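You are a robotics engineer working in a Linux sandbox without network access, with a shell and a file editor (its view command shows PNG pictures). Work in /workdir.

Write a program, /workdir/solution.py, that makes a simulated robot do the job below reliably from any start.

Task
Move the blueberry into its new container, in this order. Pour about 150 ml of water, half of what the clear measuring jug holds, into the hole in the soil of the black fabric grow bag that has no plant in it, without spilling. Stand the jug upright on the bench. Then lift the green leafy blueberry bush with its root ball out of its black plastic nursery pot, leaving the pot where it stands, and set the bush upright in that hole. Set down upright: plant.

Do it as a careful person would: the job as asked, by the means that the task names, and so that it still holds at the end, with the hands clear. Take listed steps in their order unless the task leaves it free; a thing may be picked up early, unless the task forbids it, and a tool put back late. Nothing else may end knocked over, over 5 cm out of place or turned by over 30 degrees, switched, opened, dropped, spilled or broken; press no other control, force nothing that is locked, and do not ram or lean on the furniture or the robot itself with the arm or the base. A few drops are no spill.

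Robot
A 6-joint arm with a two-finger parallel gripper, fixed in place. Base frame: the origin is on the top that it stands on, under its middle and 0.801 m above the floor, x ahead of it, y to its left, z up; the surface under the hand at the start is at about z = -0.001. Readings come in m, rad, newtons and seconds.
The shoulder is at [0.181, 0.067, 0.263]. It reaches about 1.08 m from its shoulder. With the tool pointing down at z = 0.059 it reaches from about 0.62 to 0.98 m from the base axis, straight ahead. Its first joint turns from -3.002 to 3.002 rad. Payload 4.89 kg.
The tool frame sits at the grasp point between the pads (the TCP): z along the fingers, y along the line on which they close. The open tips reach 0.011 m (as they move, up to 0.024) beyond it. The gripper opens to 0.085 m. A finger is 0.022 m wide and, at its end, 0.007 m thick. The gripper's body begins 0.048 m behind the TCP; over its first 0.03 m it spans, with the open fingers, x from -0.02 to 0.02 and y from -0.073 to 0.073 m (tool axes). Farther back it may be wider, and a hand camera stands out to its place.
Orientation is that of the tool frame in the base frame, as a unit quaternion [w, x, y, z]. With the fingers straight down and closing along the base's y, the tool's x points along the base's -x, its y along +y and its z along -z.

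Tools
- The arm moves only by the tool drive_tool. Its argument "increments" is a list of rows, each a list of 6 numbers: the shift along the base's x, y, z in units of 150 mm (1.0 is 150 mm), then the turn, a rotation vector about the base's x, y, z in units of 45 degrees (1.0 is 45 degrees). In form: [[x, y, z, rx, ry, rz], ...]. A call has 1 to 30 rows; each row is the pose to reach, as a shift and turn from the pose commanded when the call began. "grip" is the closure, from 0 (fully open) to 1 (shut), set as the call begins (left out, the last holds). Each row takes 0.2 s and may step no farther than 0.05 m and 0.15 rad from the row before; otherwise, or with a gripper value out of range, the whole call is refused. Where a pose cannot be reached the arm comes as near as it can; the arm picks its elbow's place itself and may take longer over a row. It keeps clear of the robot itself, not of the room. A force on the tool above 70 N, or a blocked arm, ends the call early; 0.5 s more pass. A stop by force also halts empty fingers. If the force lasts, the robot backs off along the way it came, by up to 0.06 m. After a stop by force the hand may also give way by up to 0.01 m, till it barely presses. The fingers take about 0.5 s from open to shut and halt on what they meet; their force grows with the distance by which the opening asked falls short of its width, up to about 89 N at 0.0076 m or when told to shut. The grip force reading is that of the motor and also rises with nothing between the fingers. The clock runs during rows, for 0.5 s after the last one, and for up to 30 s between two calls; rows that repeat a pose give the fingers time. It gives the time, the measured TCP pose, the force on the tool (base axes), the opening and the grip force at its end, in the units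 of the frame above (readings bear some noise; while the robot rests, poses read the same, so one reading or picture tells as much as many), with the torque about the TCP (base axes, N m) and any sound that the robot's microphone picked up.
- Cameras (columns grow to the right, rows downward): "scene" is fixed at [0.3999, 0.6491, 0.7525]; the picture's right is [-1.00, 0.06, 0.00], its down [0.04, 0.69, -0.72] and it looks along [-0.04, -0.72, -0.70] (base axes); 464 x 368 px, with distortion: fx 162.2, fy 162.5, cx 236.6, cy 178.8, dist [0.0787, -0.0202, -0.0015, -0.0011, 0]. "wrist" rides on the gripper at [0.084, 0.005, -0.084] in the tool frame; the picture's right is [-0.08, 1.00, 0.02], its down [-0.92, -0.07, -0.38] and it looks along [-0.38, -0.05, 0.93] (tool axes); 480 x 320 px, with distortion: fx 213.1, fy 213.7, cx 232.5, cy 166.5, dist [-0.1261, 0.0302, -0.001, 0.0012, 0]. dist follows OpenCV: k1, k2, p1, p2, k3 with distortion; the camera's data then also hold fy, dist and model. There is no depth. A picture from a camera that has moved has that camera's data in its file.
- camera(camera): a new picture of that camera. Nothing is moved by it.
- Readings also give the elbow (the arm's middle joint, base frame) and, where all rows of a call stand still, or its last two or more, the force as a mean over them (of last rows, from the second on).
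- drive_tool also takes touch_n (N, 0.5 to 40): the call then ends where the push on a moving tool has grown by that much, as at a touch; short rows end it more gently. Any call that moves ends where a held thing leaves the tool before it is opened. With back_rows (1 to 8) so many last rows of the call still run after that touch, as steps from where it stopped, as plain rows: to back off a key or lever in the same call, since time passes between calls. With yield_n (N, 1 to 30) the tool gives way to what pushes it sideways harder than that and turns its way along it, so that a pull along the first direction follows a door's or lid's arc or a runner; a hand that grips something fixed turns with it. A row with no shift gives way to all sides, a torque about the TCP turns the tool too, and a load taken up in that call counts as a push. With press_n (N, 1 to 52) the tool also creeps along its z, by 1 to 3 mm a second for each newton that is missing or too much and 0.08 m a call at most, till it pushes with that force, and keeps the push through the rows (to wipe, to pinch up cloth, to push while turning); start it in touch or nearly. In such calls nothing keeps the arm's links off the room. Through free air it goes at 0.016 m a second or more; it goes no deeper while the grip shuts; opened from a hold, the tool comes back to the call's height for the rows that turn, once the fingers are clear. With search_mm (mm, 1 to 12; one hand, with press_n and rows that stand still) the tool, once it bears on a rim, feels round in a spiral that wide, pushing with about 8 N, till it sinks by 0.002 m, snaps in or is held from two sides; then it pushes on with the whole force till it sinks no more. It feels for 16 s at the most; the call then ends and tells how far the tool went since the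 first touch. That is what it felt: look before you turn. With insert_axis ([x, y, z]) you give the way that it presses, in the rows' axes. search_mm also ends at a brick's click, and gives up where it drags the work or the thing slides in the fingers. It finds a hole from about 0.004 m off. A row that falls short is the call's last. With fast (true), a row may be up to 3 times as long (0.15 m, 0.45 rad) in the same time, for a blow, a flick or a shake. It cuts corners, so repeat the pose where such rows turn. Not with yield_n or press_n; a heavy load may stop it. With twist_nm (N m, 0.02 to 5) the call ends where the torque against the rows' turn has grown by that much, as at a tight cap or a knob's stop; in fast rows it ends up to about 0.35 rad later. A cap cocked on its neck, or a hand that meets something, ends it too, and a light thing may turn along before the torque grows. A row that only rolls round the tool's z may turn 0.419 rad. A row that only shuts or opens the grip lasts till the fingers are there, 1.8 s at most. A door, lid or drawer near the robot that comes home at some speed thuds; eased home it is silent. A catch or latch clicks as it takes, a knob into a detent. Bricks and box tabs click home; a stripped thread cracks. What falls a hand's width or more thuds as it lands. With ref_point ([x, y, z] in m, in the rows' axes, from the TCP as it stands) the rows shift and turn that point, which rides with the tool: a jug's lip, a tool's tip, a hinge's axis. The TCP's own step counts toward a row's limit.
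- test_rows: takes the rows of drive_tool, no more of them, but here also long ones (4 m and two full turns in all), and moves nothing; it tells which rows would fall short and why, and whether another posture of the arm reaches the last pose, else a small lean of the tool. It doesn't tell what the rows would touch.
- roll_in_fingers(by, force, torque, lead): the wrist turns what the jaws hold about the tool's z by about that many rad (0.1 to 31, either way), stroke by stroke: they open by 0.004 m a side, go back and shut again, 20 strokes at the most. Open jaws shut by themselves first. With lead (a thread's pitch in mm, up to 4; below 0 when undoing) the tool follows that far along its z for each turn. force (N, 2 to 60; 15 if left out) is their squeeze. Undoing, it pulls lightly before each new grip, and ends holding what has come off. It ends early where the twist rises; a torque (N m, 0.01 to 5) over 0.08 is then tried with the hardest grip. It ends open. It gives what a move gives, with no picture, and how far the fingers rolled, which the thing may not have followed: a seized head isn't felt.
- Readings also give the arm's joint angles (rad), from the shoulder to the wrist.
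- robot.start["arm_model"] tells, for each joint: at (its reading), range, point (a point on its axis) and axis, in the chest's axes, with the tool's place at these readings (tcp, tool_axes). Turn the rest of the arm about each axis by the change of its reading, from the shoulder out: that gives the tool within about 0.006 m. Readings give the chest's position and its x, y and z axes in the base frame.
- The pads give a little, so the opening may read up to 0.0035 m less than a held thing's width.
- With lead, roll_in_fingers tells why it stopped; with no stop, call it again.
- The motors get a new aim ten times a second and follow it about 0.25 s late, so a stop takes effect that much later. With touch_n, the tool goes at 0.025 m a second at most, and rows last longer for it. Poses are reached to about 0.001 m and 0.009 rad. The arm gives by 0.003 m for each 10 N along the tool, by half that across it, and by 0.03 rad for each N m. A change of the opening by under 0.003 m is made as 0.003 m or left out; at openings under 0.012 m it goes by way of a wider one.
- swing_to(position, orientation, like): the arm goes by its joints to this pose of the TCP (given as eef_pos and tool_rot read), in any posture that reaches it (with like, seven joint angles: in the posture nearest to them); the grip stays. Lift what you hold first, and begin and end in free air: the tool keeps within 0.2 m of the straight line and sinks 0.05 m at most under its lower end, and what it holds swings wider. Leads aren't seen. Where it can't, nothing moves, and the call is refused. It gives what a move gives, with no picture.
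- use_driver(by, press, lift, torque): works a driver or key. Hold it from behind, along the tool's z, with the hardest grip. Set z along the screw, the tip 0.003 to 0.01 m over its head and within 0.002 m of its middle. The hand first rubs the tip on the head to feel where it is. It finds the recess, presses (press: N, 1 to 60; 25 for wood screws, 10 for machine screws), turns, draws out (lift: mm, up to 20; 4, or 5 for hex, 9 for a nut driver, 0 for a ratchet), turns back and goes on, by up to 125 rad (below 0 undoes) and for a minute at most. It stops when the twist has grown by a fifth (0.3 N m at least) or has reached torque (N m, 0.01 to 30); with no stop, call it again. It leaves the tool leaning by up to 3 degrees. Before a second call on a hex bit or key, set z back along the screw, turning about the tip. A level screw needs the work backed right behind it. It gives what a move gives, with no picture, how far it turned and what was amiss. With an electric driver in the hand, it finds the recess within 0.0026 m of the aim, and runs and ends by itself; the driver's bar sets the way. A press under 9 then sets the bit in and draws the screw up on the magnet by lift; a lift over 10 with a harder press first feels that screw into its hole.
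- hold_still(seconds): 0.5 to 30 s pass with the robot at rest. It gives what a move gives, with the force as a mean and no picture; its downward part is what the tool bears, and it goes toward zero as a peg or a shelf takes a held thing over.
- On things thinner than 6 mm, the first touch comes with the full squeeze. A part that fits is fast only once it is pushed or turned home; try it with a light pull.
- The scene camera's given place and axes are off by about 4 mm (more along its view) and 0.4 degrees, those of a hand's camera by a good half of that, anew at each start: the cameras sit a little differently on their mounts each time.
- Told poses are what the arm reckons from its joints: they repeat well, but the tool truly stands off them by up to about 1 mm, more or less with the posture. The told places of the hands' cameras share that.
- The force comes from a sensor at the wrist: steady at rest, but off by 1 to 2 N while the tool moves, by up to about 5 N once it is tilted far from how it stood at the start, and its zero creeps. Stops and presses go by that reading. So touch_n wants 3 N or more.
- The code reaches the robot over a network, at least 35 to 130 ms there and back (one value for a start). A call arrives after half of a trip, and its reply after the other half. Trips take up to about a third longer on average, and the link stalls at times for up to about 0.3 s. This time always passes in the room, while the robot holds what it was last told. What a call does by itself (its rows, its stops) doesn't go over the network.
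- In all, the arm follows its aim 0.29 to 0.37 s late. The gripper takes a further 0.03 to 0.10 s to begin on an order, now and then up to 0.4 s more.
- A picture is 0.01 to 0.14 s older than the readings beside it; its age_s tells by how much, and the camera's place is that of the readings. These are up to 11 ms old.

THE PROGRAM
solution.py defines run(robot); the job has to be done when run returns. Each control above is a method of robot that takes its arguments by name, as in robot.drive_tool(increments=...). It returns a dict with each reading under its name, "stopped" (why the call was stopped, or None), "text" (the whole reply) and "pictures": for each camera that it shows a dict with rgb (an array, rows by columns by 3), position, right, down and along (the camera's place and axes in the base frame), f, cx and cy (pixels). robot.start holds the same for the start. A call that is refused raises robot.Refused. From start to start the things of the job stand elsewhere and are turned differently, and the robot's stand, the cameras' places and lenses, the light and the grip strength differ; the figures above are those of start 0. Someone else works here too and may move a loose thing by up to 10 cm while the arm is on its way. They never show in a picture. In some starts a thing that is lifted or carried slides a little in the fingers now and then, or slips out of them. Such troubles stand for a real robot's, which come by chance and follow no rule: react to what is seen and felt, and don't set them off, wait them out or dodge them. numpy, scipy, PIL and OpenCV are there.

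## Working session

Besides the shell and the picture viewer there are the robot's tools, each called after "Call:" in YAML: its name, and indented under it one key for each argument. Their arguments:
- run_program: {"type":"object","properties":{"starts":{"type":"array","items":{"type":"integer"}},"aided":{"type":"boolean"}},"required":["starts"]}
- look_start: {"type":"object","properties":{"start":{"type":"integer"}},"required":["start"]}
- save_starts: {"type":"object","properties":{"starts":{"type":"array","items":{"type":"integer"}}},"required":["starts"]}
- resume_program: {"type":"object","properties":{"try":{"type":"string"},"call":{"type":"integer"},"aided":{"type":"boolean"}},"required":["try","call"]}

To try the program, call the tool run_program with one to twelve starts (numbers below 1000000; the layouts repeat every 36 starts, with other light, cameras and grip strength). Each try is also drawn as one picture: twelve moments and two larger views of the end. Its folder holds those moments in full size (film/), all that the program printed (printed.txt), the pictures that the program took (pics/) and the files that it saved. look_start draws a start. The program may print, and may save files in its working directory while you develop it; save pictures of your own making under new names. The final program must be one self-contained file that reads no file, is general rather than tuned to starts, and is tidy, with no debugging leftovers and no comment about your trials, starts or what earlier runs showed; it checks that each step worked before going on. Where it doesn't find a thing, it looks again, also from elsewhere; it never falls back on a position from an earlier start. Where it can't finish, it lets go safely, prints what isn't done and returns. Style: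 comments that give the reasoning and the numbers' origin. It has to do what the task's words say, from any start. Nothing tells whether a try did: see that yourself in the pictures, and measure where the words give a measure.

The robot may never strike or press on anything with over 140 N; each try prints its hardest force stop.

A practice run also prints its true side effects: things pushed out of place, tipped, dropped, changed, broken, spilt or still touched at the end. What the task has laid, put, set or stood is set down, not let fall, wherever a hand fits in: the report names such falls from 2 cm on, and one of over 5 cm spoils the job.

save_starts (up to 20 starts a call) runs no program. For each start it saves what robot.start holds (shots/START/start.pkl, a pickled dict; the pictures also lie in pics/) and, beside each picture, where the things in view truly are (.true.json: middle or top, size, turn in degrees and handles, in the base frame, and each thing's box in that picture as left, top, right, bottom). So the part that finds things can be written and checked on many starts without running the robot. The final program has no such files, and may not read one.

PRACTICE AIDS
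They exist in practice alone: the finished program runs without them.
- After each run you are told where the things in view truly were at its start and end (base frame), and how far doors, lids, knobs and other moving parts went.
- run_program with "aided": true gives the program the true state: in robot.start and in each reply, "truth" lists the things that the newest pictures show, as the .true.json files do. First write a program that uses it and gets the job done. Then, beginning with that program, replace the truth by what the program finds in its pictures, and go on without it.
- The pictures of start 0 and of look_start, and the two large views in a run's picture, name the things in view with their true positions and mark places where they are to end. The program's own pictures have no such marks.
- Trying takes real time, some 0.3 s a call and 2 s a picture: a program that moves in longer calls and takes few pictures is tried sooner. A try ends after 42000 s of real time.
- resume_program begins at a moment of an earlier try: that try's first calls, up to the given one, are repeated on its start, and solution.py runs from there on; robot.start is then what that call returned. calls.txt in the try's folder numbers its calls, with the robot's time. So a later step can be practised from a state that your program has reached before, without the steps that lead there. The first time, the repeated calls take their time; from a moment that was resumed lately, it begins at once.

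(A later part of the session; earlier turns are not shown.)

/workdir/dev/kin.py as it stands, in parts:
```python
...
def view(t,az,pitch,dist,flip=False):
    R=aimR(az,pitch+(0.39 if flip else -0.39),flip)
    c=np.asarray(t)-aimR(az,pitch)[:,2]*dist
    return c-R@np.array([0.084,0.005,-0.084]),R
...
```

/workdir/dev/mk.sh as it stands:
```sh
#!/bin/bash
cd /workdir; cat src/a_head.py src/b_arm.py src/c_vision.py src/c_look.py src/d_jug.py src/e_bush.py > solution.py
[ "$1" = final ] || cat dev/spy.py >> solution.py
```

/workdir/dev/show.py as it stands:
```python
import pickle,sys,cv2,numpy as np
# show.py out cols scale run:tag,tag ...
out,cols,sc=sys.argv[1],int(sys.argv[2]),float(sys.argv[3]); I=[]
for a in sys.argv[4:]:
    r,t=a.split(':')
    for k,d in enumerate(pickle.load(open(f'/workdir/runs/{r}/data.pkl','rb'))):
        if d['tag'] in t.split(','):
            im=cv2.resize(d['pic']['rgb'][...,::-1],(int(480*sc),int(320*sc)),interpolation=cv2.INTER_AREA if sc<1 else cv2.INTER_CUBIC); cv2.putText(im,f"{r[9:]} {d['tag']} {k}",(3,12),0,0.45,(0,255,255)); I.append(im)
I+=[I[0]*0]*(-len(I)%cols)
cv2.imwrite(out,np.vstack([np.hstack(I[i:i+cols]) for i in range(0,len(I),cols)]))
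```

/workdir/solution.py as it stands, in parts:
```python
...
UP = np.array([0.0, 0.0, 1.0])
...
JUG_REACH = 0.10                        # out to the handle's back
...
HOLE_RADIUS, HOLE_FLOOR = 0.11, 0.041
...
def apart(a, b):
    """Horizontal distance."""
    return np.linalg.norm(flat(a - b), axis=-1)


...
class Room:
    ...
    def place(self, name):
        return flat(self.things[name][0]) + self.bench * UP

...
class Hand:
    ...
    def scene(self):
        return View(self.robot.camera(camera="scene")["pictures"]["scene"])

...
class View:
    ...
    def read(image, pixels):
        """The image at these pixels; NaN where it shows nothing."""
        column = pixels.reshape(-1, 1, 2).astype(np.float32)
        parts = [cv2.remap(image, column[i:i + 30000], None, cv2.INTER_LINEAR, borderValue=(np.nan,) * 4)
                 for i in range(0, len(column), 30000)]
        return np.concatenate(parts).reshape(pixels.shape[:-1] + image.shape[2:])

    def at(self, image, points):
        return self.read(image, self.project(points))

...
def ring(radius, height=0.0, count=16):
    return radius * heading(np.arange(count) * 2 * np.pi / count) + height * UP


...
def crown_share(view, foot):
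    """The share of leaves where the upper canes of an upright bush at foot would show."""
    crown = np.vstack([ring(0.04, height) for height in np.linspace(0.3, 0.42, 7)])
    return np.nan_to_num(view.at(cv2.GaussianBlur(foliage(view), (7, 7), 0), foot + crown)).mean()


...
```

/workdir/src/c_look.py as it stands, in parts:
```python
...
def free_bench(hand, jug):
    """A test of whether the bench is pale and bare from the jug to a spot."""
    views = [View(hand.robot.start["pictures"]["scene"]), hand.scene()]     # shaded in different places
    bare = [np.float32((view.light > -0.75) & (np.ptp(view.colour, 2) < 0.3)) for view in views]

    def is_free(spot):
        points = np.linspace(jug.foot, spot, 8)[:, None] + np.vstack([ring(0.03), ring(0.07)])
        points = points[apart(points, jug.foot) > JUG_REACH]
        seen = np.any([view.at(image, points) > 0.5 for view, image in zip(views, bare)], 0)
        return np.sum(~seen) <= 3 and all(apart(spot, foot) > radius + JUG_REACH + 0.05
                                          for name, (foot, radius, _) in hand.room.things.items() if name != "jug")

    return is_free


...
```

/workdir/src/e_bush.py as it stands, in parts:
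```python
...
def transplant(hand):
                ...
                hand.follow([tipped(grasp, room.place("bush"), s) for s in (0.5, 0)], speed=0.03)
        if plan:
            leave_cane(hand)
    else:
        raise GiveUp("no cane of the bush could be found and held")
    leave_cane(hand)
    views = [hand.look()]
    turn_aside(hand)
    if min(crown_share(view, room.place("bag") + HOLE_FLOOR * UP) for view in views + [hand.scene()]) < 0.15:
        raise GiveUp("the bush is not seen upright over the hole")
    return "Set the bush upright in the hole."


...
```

View /workdir/dev/a.png

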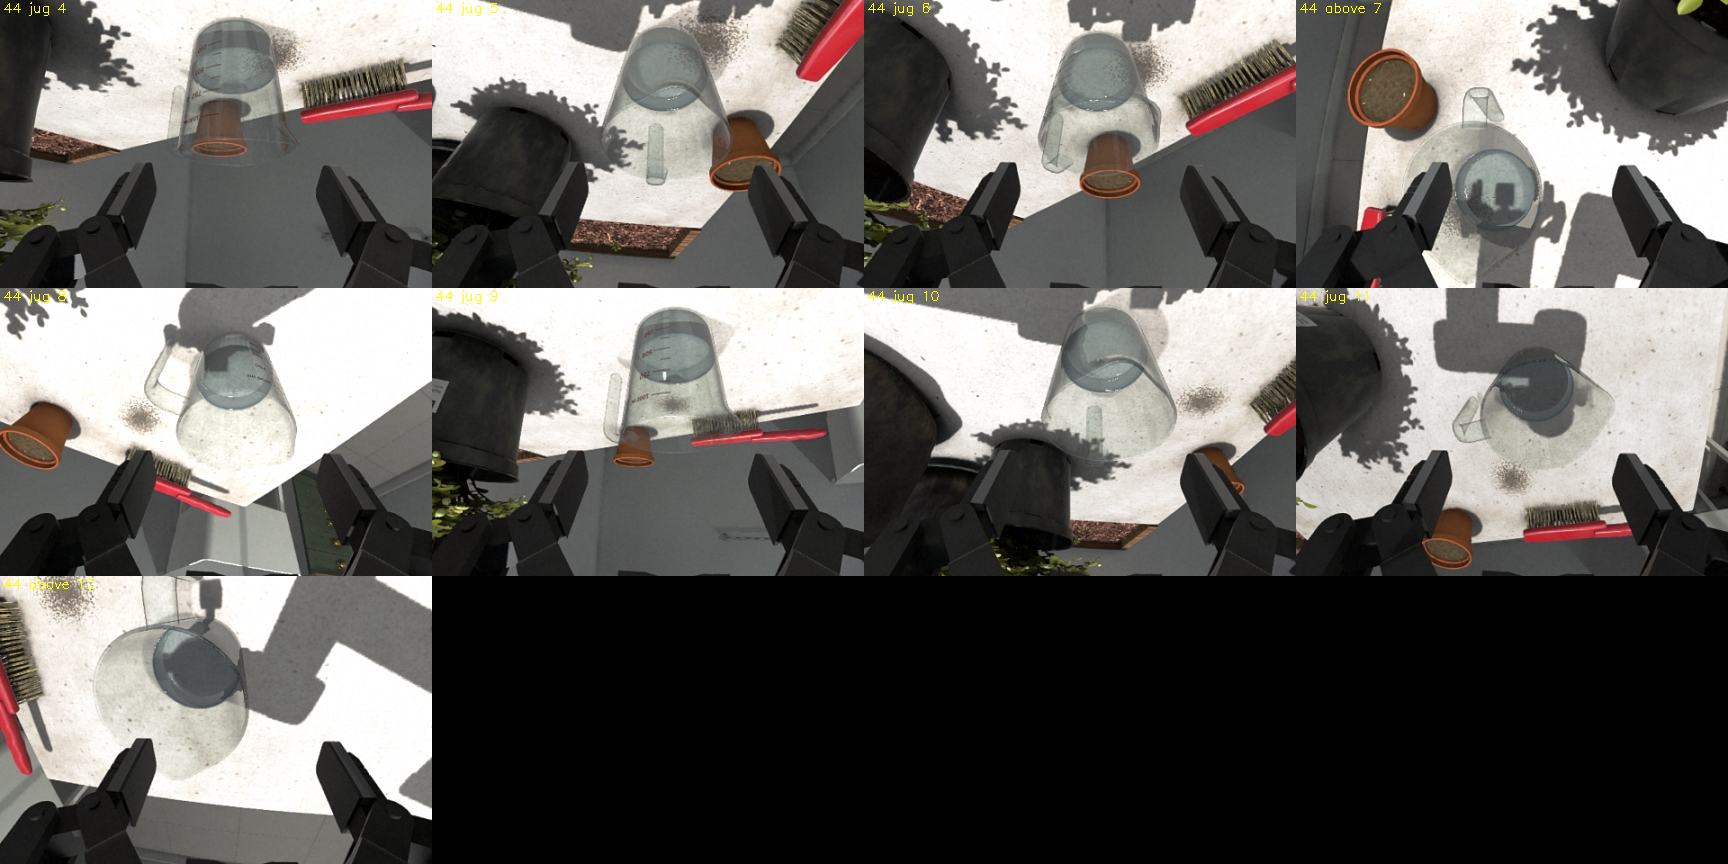

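```bash
cd /workdir && python3 - <<'E'
s=open('src/c_look.py').read()
a=s.index("    def is_free(spot):"); b=s.index("    return is_free")
s=s[:a]+'''    def is_free(spot):
        points = np.linspace(jug.foot, spot, 8)[:, None] + np.vstack([ring(0.03), ring(0.065)])
        seen = np.any([view.at(image, points) > 0.5 for view, image in zip(views, bare)], 0)
        clear = seen | (apart(points, jug.foot) < JUG_REACH)
        roomy = all(apart(spot, foot) > radius + JUG_REACH + 0.05
                    for name, (foot, radius, _) in hand.room.things.items() if name != "jug")
        return roomy and clear[-1].mean() > 0.95 and clear.mean() > 0.9     # it may pass over a stain

'''+s[b:]
open('src/c_look.py','w').write(s)
s=open('src/e_bush.py').read()
s=s.replace('''    if min(crown_share(view, room.place("bag") + HOLE_FLOOR * UP) for view in views + [hand.scene()]) < 0.15:''','''    floor = room.place("bag") + HOLE_FLOOR * UP
    if np.mean([crown_share(view, floor) for view in views + [hand.scene()]]) < 0.25:''')
open('src/e_bush.py','w').write(s)
E
dev/mk.sh; python3 -c "compile(open('solution.py').read(),'s','exec')"
```

```text
(no output)
```

Call:
run_program:
  starts: [61,70]
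  aided: true

```text
start 61: the program ran to its end; ended at 305 s after 178 calls; force stops 0; side effects: none; picture: runs/022_start61/film.png
truly, at the start (base frame, m): measuring jug middle [0.909, -0.116, 0.07], turned -117.0 degrees; open grow bag middle [0.404, -0.284, 0.074], turned 173.0 degrees; potting bench top [0.164, -0.342, -0.003], turned 173.0 degrees; blueberry plant middle [0.711, -0.496, 0.258], turned 173.0 degrees; planting hole top [0.403, -0.284, 0.038], turned 173.0 degrees
truly, at the end (base frame, m): measuring jug middle [0.908, -0.116, 0.07], turned -117.0 degrees; open grow bag middle [0.404, -0.284, 0.074], turned 174.0 degrees; potting bench top [0.164, -0.342, -0.003], turned 173.0 degrees; blueberry plant middle [0.378, -0.285, 0.298], turned 132.0 degrees; grow bag rim middle [0.403, -0.284, 0.19]
Poured 176 ml of 292 ml and stood the jug on the bench.
Set the bush upright in the hole.

start 70: the program ran to its end; ended at 146 s after 118 calls; force stops 0; side effects: none; picture: runs/022_start70/film.png
truly, at the start (base frame, m): measuring jug middle [1.043, -0.067, 0.068], turned -23.0 degrees; open grow bag middle [0.432, -0.321, 0.073], turned 179.0 degrees; potting bench top [0.199, -0.4, -0.004], turned 179.0 degrees; blueberry plant middle [0.758, -0.504, 0.256], turned 178.0 degrees; planting hole top [0.432, -0.321, 0.036], turned 179.0 degrees; grow bag rim middle [0.432, -0.321, 0.189]
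truly, at the end (base frame, m): measuring jug middle [1.043, -0.067, 0.068], turned -23.0 degrees; open grow bag middle [0.432, -0.321, 0.073], turned 179.0 degrees; blueberry plant middle [0.758, -0.504, 0.256], turned 178.0 degrees; planting hole top [0.432, -0.321, 0.036], turned 179.0 degrees; grow bag rim middle [0.432, -0.321, 0.189]
Not done: pouring water into the hole and setting the bush in the hole (no upright jug with water in it was found).
```

```bash
cd /workdir && for s in 61 70; do grep -v '^  ' runs/022_start$s/log.txt | cut -c1-170; done; grep '^   pour' runs/022_start61/log.txt | cut -c9-120 | sed -n 4,24p; python3 dev/show.py dev/a.png 5 0.7 022_start70:jug
```

```text
SPOT_BAG (array([ 0.3938, -0.275 ,  0.    ]), np.float32(0.22422127))
SPOT_BUSH (array([ 0.7073, -0.4676,  0.    ]), np.float64(8.376000000000001))
SPOT_JUG [ 0.926 -0.099  0.   ]
FIT_HOLE (array([ 0.4063, -0.2812,  0.    ]), np.float32(0.4360234))
FIT_POT (array([ 0.728 , -0.4811,  0.    ]), np.float64(0.3066708659055206))
CAMERA_ERROR [ 0.0001 -0.0018  0.004 ]
FIT_JUG (array([ 0.9144, -0.1035,  0.0006]), 244, 292, array([0.47, 2.69]), 4)
JUG_UNMOVED True
TAKE_JUG True
TIP_OUT (-90, 148, 69.9, [-304, -178, -151])
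FIT_JUG (array([ 0.914 , -0.1032,  0.0006]), 244, 116, array([0.46, 4.89]), 4)
FIT_HOLE (array([ 0.4031, -0.2812,  0.0006]), np.float32(0.45653552))
FIT_POT (array([ 0.7253, -0.4796,  0.0006]), np.float64(0.28037479015451366))
SPOT_CANES (9, [[-31, -46], [-49, 20], [31, -55], [-35, -19], [64, -56], [29, 18], [0, 60]])
TAKE_CANE 0.39
LOWER_BUSH True
CROWN_SHARE 0.4548683
CROWN_SHARE 0.8554825
SPOT_BAG (array([ 0.4263, -0.3125,  0.    ]), np.float32(0.4614768))
SPOT_BUSH (array([ 0.7524, -0.4434,  0.    ]), np.float64(8.64))
SPOT_JUG [ 1.019 -0.056  0.   ]
FIT_HOLE (array([ 0.4325, -0.3131,  0.    ]), np.float32(0.35403106))
FIT_POT (array([ 0.7652, -0.4667,  0.    ]), np.float64(0.20048584570895264))
CAMERA_ERROR [-0.0015 -0.0014  0.0005]
FIT_JUG (array([ 1.0287, -0.0605, -0.0046]), 26, 298, array([0.39, 1.11]), 4)
FIT_JUG (array([ 1.0287, -0.0605, -0.0046]), 343, 298, array([0.39, 1.06]), 8)
SPOT_JUG [ 1.022 -0.059  0.   ]
FIT_JUG (array([ 1.0291, -0.0605, -0.0051]), 336, 298, array([0.41, 1.01]), 4)
FIT_JUG (array([ 1.0287, -0.0605, -0.0047]), 336, 297, array([0.4 , 1.04]), 8)
SPOT_JUG [ 1.022 -0.059  0.   ]
SPOT_JUG [ 1.022 -0.059  0.   ]
SPOT_JUG [ 1.022 -0.059  0.   ]
drive 80.7 [0.3274, -0.2113, 0.3757] [-1.5, 0.6, -3.0] 0.0053 90.4 {} ([0.279, -0.259, 0.364], 169.0, 53)   
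hold_ 84.3 [0.3271, -0.2112, 0.3755] [-0.9, 0.55, -2.98] 0.0053 90.5 {} ([0.279, -0.259, 0.364], 169.0, 53)   
drive 89.1 [0.336, -0.2128, 0.3595] [-1.1, 1.1, -1.7] 0.0053 90.7 {} ([0.286, -0.26, 0.356], 169.0, 65)   
drive 91.4 [0.3401, -0.2139, 0.3531] [-1.0, 0.7, -1.3] 0.0053 90.5 {} ([0.29, -0.261, 0.353], 168.0, 70)   
hold_ 96.0 [0.34, -0.2139, 0.3532] [-1.22, 0.74, -0.73] 0.0053 90.7 {} ([0.29, -0.261, 0.353], 168.0, 70)   
drive 98.8 [0.3267, -0.2112, 0.375] [-1.0, 0.6, -1.7] 0.0053 91.0 {} ([0.279, -0.259, 0.364], 169.0, 53)   
hold_ 102.3 [0.3268, -0.2112, 0.3751] [-0.97, 0.51, -1.75] 0.0053 90.8 {} ([0.279, -0.259, 0.364], 169.0, 53)   
drive 107.1 [0.3362, -0.213, 0.3586] [-1.2, 0.9, -0.5] 0.0053 91.1 {} ([0.287, -0.26, 0.356], 168.0, 66)   
drive 109.4 [0.342, -0.2137, 0.3509] [-1.6, 1.0, -0.5] 0.0053 90.7 {} ([0.292, -0.261, 0.352], 169.0, 71)   
hold_ 114.0 [0.342, -0.2137, 0.351] [-1.34, 0.85, -0.57] 0.0053 90.1 {} ([0.292, -0.261, 0.352], 169.0, 71)   
drive 116.7 [0.327, -0.2113, 0.3753] [-1.1, 0.2, -1.6] 0.0053 90.4 {} ([0.279, -0.259, 0.364], 169.0, 53)   
hold_ 120.4 [0.327, -0.2114, 0.3752] [-0.95, 0.29, -1.48] 0.0053 91.2 {} ([0.279, -0.259, 0.364], 169.0, 53)   
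drive 124.9 [0.3252, -0.2109, 0.406] [-0.7, 0.0, -3.0] 0.0053 91.0 {} ([0.302, -0.263, 0.367], 169.0, 1)   
drive 129.7 [0.6743, -0.0785, 0.3526] [-0.3, -0.1, -2.9] 0.0053 90.6 {} ([0.697, -0.13, 0.313], -142.0, 1)   
drive 133.4 [0.8647, -0.0789, 0.159] [-0.4, -0.5, -3.3] 0.0053 90.7 {} ([0.908, -0.115, 0.12], -117.0, 1)   
drive 134.3 [0.8647, -0.079, 0.1593] [-0.59, -0.22, -3.3] 0.0053 90.7 {} ([0.908, -0.115, 0.12], -117.0, 1)   
hold_ 135.9 [0.8647, -0.079, 0.1593] [-0.59, -0.18, -3.3] 0.0053 90.4 {} ([0.908, -0.115, 0.12], -117.0, 1)   
drive 139.6 [0.8646, -0.0793, 0.1095] [-0.2, -0.4, -1.3] 0.0053 91.0 {'touch_n': 5.0} ([0.908, -0.116, 0.07], -1
drive 140.6 [0.8646, -0.0793, 0.1095] [-0.2, -0.1, 0.1] 0.0053 90.8 {} ([0.908, -0.116, 0.07], -117.0, 1)   
hold_ 142.1 [0.8645, -0.0792, 0.1095] [-0.38, -0.18, 0.4] 0.0053 90.0 {} ([0.908, -0.116, 0.07], -117.0, 1)   
drive 143.4 [0.8644, -0.0792, 0.1085] [-0.48, -0.13, 0.38] 0.0399 0.5 {'grip': 0.529} ([0.908, -0.116, 0.07], -1
```

View /workdir/dev/a.png

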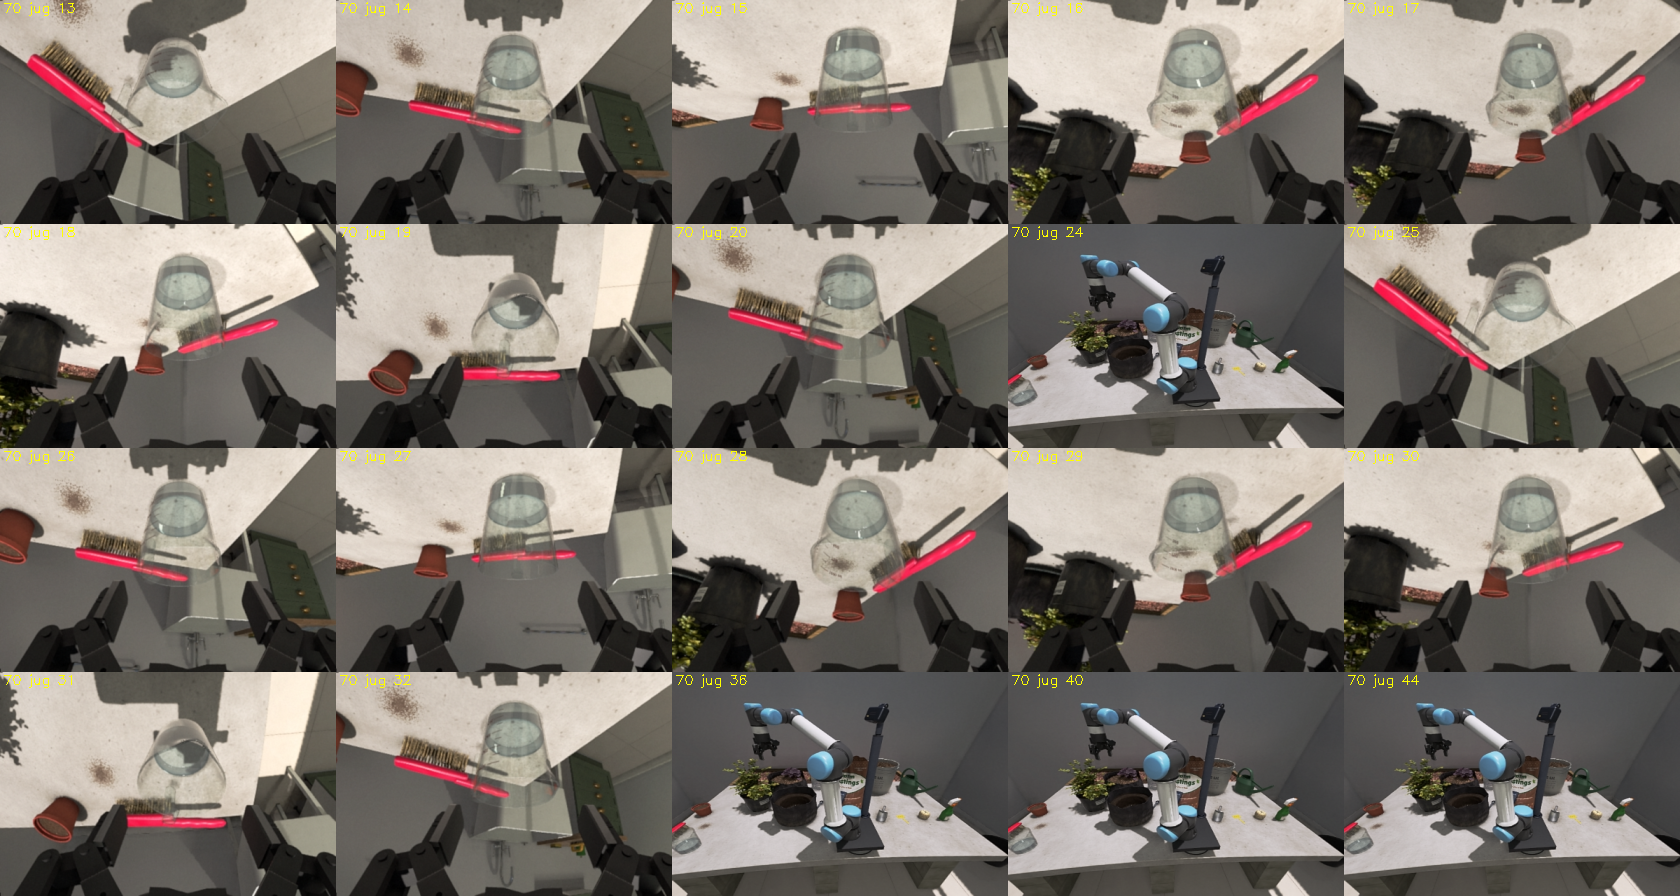

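```bash
cd /workdir && wc -l src/*.py && cat src/a_head.py src/b_arm.py
```

```text
  114 src/a_head.py
  300 src/b_arm.py
  121 src/c_look.py
  314 src/c_vision.py
  220 src/d_jug.py
  224 src/e_bush.py
 1293 total
"""Water the planting hole from the jug, then move the blueberry from its pot into the hole.

The jug is wider than the gripper and its smooth handle swivels between flat pads, so it
is pinched by its wall.  The amount poured is set by the tilt and checked on the water level.
The root ball is wider than the gripper too, and leaves hide the crown, so the bush is
lifted by a bare cane near its middle.

Units are metres, radians, newtons and millilitres.  A pose is (position, rotation matrix)
in the base frame.
"""
from collections import namedtuple
from contextlib import suppress
from itertools import product, takewhile

import cv2
import numpy as np
from scipy import ndimage
from scipy.optimize import brentq
from scipy.spatial.transform import Rotation

UP = np.array([0.0, 0.0, 1.0])

# The things' shapes, measured in calibrated pictures; heights count from the bench.
# Jug frame: origin under the middle of the bottom, x towards the handle, z up.
JUG_HEIGHT = 0.145
JUG_WALL = 0.002                        # thickness of wall and bottom
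JUG_RADIUS = 0.0464                     # inside, at the bottom
JUG_FLARE = 0.08                        # the radius grows by this much per unit of height
JUG_REACH = 0.10                        # out to the handle's back
JUG_LIP = np.array([-0.072, 0.0, 0.143])
HANDLE_LINE = np.array([[94.5, 38], [97, 116], [92.5, 125], [85, 130], [62, 130.5]]) / 1000    # x, z
HANDLE_SECTION = 0.0065, 0.012          # half its thickness and half its width
BAG_RADIUS, BAG_HEIGHT = 0.175, 0.246   # the wavy rim at its widest and highest
SOIL_RADIUS, SOIL_HEIGHT = 0.152, 0.154
HOLE_RADIUS, HOLE_FLOOR = 0.11, 0.041
POT_FOOT, POT_RADIUS, POT_HEIGHT, POT_FLARE = 0.088, 0.111, 0.186, 0.105
BALL_FOOT = 0.08                        # radius of the root ball's underside
BUSH_RADIUS, BUSH_HEIGHT = 0.15, 0.52
BUSH_MASS_HEIGHT = 0.127                # the centre of mass, from the angle at which it hangs
LOW_CLUTTER, TALL_CLUTTER = 0.09, 0.36  # hand tools and small pots; bottles and sacks


class GiveUp(Exception):
    """The job cannot go on; the text says why."""


class Slipped(Exception):
    """What the fingers held is no longer between them."""


# ---------------------------------------------------------------- geometry

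def unit(v):
    return np.asarray(v, float) / np.linalg.norm(v, axis=-1, keepdims=True)


def flat(v):
    return np.asarray(v, float) * [1, 1, 0]


def apart(a, b):
    """Horizontal distance."""
    return np.linalg.norm(flat(a - b), axis=-1)


def heading(angle):
    return np.stack([np.cos(angle), np.sin(angle), np.zeros_like(angle, float)], -1)


def bearing(v):
    return np.arctan2(v[1], v[0])


def wrap(angle):
    return (angle + np.pi) % (2 * np.pi) - np.pi


def turn(vector):
    return Rotation.from_rotvec(vector).as_matrix()


def turn_between(a, b):
    return Rotation.from_matrix(b @ a.T).as_rotvec()


def pointing(azimuth, pitch):
    """Tool axes with the fingers along azimuth, pitched down, and the camera on top."""
    z = heading(azimuth) * np.cos(pitch) - UP * np.sin(pitch)
    x = heading(azimuth) * np.sin(pitch) + UP * np.cos(pitch)
    return np.column_stack([x, np.cross(z, x), z])


def compose(a, b):
    return a[0] + a[1] @ b[0], a[1] @ b[1]


def inverse(pose):
    return -pose[1].T @ pose[0], pose[1].T


def shifted(pose, by):
    return pose[0] + by, pose[1]


def subdivide(poses, step=0.03, swing=0.12):
    """The same way with no step longer than step and no turn wider than swing."""
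    out = [poses[0]]
    for a, b in zip(poses, poses[1:]):
        shift, spin = b[0] - a[0], turn_between(a[1], b[1])
        n = int(np.ceil(max(np.linalg.norm(shift) / step, np.linalg.norm(spin) / swing, 1)))
        out += [(a[0] + shift * k / n, turn(spin * k / n) @ a[1]) for k in range(1, n + 1)]
    return out


# ---------------------------------------------------------------- the arm and the room

JOINTS = [0, 1, 3, 4, 5, 6]     # the third of the seven readings is a dummy
WRIST_UNDER, WRIST_OVER = 1, -1  # sign of the fifth joint: where the wrist lies behind a level tool
WIDE_OPEN = 0.085
MAST = np.array([-0.073, -0.133, 0.0])  # the post on the robot's own base plate


class Arm:
    """Closed-form kinematics: three parallel middle joints and an offset wrist."""

    def __init__(self, start):
        model = start["arm_model"]
        point, axis = np.array(model["point"])[JOINTS], np.array(model["axis"])[JOINTS]
        self.low, self.high = np.array(model["range"])[JOINTS].T
        self.root = point[0] + start["chest position"]
        self.upper = np.linalg.norm(np.cross(point[2] - point[1], axis[1]))
        self.fore = np.linalg.norm(np.cross(point[3] - point[2], axis[1]))
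        self.side = (point[4] - point[0]) @ axis[1]
        self.wrist = abs((point[5] - point[4]) @ axis[4])
        self.tool = (np.array(model["tcp"]) - point[4]) @ axis[5]

    def chain(self, q):
        """The tool's pose, and the arm's left, elbow, forearm end and wrist centre."""
        out, left = heading(q[0]), heading(q[0] + np.pi / 2)

        def along(angle):
            return out * np.sin(angle) + UP * np.cos(angle)

        elbow = self.root + self.upper * along(q[1])
        end = elbow + self.fore * along(q[1] + q[2])
        bend = q[1] + q[2] - q[3]
        fifth = along(bend + np.pi / 2)
        centre = end + self.side * left + self.wrist * fifth
        z = left * np.cos(q[4]) - along(bend) * np.sin(q[4])
        x = -fifth * np.cos(q[5]) - np.cross(z, fifth) * np.sin(q[5])
        pose = centre + self.tool * z, np.column_stack([x, np.cross(z, x), z])
        return pose, (left, elbow, end, centre)

    def solve(self, pose, wrist):
        """Joint angles with the elbow up, or None."""
        x, _, z = pose[1].T
        centre = pose[0] - self.tool * z - self.root
        radius = np.hypot(*centre[:2])
        if radius < self.side + 0.01:
            return None
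        first = bearing(centre) - np.arcsin(self.side / radius)
        out, left = heading(first), heading(first + np.pi / 2)
        bend = np.arctan2(-wrist * (z @ out), -wrist * z[2])
        fifth = out * np.cos(bend) - UP * np.sin(bend)
        end = centre - self.wrist * fifth
        a, b = self.upper, self.fore
        cosine = ((end @ out) ** 2 + end[2] ** 2 - a * a - b * b) / (2 * a * b)
        if abs(cosine) > 1:
            return None
        third = np.arccos(cosine)
        second = np.arctan2(end @ out, end[2]) - np.arctan2(b * np.sin(third), a + b * cosine)
        fourth = (second + third - bend - self.low[3]) % (2 * np.pi) + self.low[3]
        q = np.array([first, second, third, fourth, wrist * np.arccos(np.clip(z @ left, -1, 1)),
                      np.arctan2(-x @ np.cross(z, fifth), -x @ fifth)])
        return q if np.all((q > self.low) & (q < self.high)) else None

    def balls(self, q):
        """Spheres (x, y, z, radius) round the upper arm, and round all beyond the elbow."""
        (tcp, axes), (left, elbow, end, centre) = self.chain(q)
        z = axes[:, 2]

        def row(a, b, radius, n):
            return np.column_stack([np.linspace(a, b, n), np.full(n, radius)])

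        offset = self.side * left
        return row(self.root + offset, elbow + offset, 0.06, 8), np.vstack([
            row(elbow, end, 0.045, 8), row(end + offset, centre, 0.045, 3),
            row(centre - 0.02 * z, tcp - 0.07 * z, 0.045, 6), row(tcp, tcp, 0.025, 1),
            row(tcp + axes @ [0.084, 0, -0.09], tcp + axes @ [-0.05, 0, -0.12], 0.035, 2)])

    def ease(self, q):
        """How far (0.2 m per radian) from joint ends, a straight elbow and a locked wrist.

        The fifth joint folds the hand back against the arm, sooner with the wrist turned inwards."""
        folded = 2.6 if np.cos(q[3]) > 0 else 2.4
        return 0.2 * min((q - self.low).min() + 0.1, (self.high - q).min() + 0.1,
                         q[2] - 0.1, abs(q[4]) - 0.15, folded - abs(q[4]))


class Room:
    """What the arm has to keep clear of."""

    def __init__(self):
        self.bench = 0.0        # the robot stands on the bench; refined once the jug is seen
        self.things = {}        # name: (foot, radius, height) of an upright cylinder
        self.pictured = {}      # name: the scene camera's view from when the thing was measured

    def place(self, name):
        return flat(self.things[name][0]) + self.bench * UP

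    def put(self, name, foot):
        self.things[name] = (foot, *self.things[name][1:])

    def gap(self, balls, ignore=()):
        centre, radius = balls[:, :3], balls[:, 3]
        height = centre[:, 2] - self.bench
        gaps = [height - LOW_CLUTTER + 0.05 * (radius < 0.03)]   # the fingers may go lower
        if "bag" in self.things:        # tall supplies stand behind the row of bag and bush
            bag = self.things["bag"][0]
            front = heading(bearing(self.things["bush"][0] - bag) + np.pi / 2)
            gaps.append(np.maximum((centre - bag) @ front + 0.16, height - TALL_CLUTTER))
        for name, (foot, size, top) in self.things.items():
            if name not in ignore:
                beside, above = apart(centre, foot) - size, height - top
                gaps.append(np.where((beside > 0) & (above > 0), np.hypot(beside, above),
                                     np.maximum(beside, above)))
        return (np.min(gaps, 0) - radius).min()


class Hand:
    """Moves the tool and keeps track of its commanded pose."""

    def __init__(self, robot, room):
        self.robot, self.room, self.arm = robot, room, Arm(robot.start)
        self.reading = robot.start
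        self.pose = self.measured()
        self.holding = False
        self.trail = []         # the poses passed since the fingers last moved
        self.strongest = 0.0    # the hardest squeeze read so far; grippers differ
        camera = robot.start["pictures"]["wrist"]
        self.eye = self.pose[1].T @ (camera["position"] - self.pose[0])
        self.squint = np.arcsin(-self.pose[1][:, 0] @ camera["along"])
        self.eye_error, self.finger_views = np.zeros(3), []

    def measured(self):
        w, x, y, z = self.reading["tool_rot"]
        return np.array(self.reading["eef_pos"], float), Rotation.from_quat([x, y, z, w]).as_matrix()

    @property
    def joints(self):
        return np.array(self.reading["joint angles"])[JOINTS]

    @property
    def wrist(self):
        return WRIST_UNDER if self.joints[4] > 0 else WRIST_OVER

    @property
    def opening(self):
        return self.reading["finger_gap"]

    @property
    def squeeze(self):
        return self.reading["gripper_force"]

    def joint_margin(self, q, ignore=()):
        upper, rest = self.arm.balls(q)
        between = np.linalg.norm(upper[:, None, :3] - rest[None, 10:, :3], axis=2)
        mast = min(apart(upper[:, :3], MAST).min() - 0.09, apart(rest[:, :3], MAST).min() - 0.055)
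        return min(self.room.gap(rest, ignore), (between - rest[10:, 3]).min() - 0.06, mast)

    def margin(self, poses, wrist, ignore=()):
        """The least room to spare along a way; below zero if it cannot be followed."""
        least, before = 1.0, None
        for pose in subdivide(poses, 0.04, 0.2):
            q = self.arm.solve(pose, wrist)
            if q is None or (before is not None and np.abs(q - before).max() > 1.0):
                return -1.0
            least, before = min(least, self.arm.ease(q), self.joint_margin(q, ignore)), q
            if least < 0:
                break
        return least

    def follow(self, poses, speed=0.2, spin=0.6, touch=None):
        """Go through the poses.  False if a touch or a block ended the move early."""
        options = {} if touch is None else {"touch_n": float(touch)}
        todo, stops = list(poses), 0
        while todo:
            todo = subdivide([self.pose] + todo, 0.2 * speed, 0.2 * spin)[1:]     # 0.2 s a row
            part = todo[:20]        # twenty rows turn by less than half a turn
            rows = [[*((p - self.pose[0]) / 0.15), *(turn_between(self.pose[1], r) / (np.pi / 4))]
                    for p, r in part]
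            self.reading = self.robot.drive_tool(increments=np.array(rows).tolist(), **options)
            stopped, now = self.reading["stopped"], self.measured()
            short = np.linalg.norm(now[0] - part[-1][0]) > 0.03
            astray = stopped or short or "out of reach" in self.reading["text"]
            self.pose = now if astray else part[-1]
            off = [np.linalg.norm(p - now[0]) + 0.1 * np.linalg.norm(r - now[1]) for p, r in part]
            passed = int(np.argmin(off)) if stopped or short else len(part)
            self.trail, todo = self.trail + todo[:passed], todo[passed:]
            self.check_hold()
            # That a thing "left the tool" is also told when leaves brush off or a load merely shifts.
            stops += bool(stopped)
            if (stopped or short) and not (stopped and "left the tool" in stopped and stops < 7):
                return False
        return True

    def move(self, poses, **how):
        if not self.follow(poses, **how):
            raise GiveUp("the arm was stopped on its way")

    def check_hold(self):
        if self.holding and (self.opening < 0.001 or self.squeeze < 3):     # wall and canes are 3 mm thick
            self.holding = False
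            raise Slipped

    def grip(self, opening):
        closure = float(np.clip(1 - opening / WIDE_OPEN, 0, 1))
        self.reading = self.robot.drive_tool(increments=[[0.0] * 6] * 2, grip=closure)
        self.strongest, self.trail = max(self.strongest, self.squeeze), [self.pose]

    def release(self, opening):
        self.holding = False
        self.grip(max(opening, self.opening + 0.015 * (self.squeeze > 3)))

    def upward_force(self, seconds=1.0):
        self.reading = self.robot.hold_still(seconds=seconds)
        self.check_hold()
        return self.reading.get("mean force", self.reading["wrist_force"])[2]

    def route(self, goal):
        """Joint angles, closely spaced, of a clear way to goal with the arm drawn up; or None."""
        def raised(q, share):
            return q + share * np.array([0, -q[1], 1.15 - q[2], 1.15 - q[1] - q[2], 0, 0])

        here = self.joints
        wanted = min(0.04, self.joint_margin(here), self.joint_margin(goal)) - 0.01
        turning_over = here[4] * goal[4] < 0        # best done high above everything
        for share in (1.0, 0.7, 0.4) if turning_over else (0.0, 0.3, 0.6, 1.0):
            stops = [here, raised(here, share), raised(goal, share), goal]
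            stops[1:3] = np.clip(stops[1:3], self.arm.low + 0.05, self.arm.high - 0.05)
            way = np.vstack([np.linspace(a, b, int(np.abs(b - a).max() / 0.1) + 2)[1:]
                             for a, b in zip(stops, stops[1:])])
            if all(self.joint_margin(q) > wanted for q in way):
                return way
        return None

    def turn_wrist_over(self, q):
        """Rows cannot pass the straight wrist, so swing across it by the joints, as briefly as may be."""
        position, axes = self.arm.chain(q)[0]
        x, y, z, w = Rotation.from_matrix(axes).as_quat().tolist()
        self.reading = self.robot.swing_to(position=position.tolist(), orientation=[w, x, y, z],
                                           like=np.insert(q, 2, 0.0).tolist())
        self.pose = self.measured()
        if self.joints[4] * q[4] < 0:
            raise GiveUp("the wrist could not be turned over")

    def travel(self, pose, wrist):
        """Take the empty hand to pose.  False, with nothing moved, if there is no clear way."""
        for lift in (0.0, 0.05, 0.15) if wrist == self.wrist else ():
            way = [self.pose, shifted(self.pose, lift * UP), shifted(pose, lift * UP), pose]
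            if self.margin(way, wrist) > 0.02:
                self.move(way[1:], speed=0.24, spin=0.72)
                return True
        goal = self.arm.solve(pose, wrist)
        way = None if goal is None else self.route(goal)
        if way is None:
            return False
        if wrist != self.wrist:
            before, way = way[way[:, 4] * wrist < -0.22], way[way[:, 4] * wrist > 0.22]
            self.move([self.arm.chain(q)[0] for q in before], speed=0.24, spin=0.72)
            self.turn_wrist_over(way[0])
        self.move([self.arm.chain(q)[0] for q in way[:-1]] + [pose], speed=0.24, spin=0.72)
        return True

    def camera_pose(self, target, azimuth, pitch, distance, wrist):
        """The tool pose that shows target a little off the picture's middle, clear of the fingers."""
        axes = pointing(azimuth, pitch + wrist * (self.squint - 0.12))
        if wrist == WRIST_UNDER:        # upside down, or the last joint would be at its end
            axes = axes @ turn(np.pi * UP)
        return target - distance * pointing(azimuth, pitch)[:, 2] - axes @ self.eye, axes

    def look(self):
        # The arm trails its aim and a picture may be 0.14 s old: let it come to rest first.
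        self.reading = self.robot.hold_still(seconds=0.5)
        picture = self.robot.camera(camera="wrist")["pictures"]["wrist"]
        pose = self.measured()
        if not self.eye_error.any():
            self.finger_views.append(View(picture, pose))
        view = View(picture, pose, self.opening)
        view.position += pose[1] @ self.eye_error
        return view

    def calibrate(self):
        self.eye_error = camera_error(self.finger_views)

    def scene(self):
        return View(self.robot.camera(camera="scene")["pictures"]["scene"])

    def look_at(self, target, sights, wrist):
        """A picture for each sight: (azimuth from the arm's bearing, pitch, distance).

        Where the arm cannot stand so, it takes the nearest sight that it can, if any."""
        nudges = sorted(product(np.arange(-0.6, 0.7, 0.1), np.arange(-0.4, 0.3, 0.08)),
                        key=np.linalg.norm)
        views, outward = [], bearing(target - self.arm.root)
        for azimuth, pitch, distance in sights:
            for aside, steeper in nudges:
                pose = self.camera_pose(target, outward + azimuth + aside, pitch + steeper, distance, wrist)
                if self.margin([pose], wrist) > 0.025 and self.travel(pose, wrist):
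                    views.append(self.look())
                    break
        return views
```

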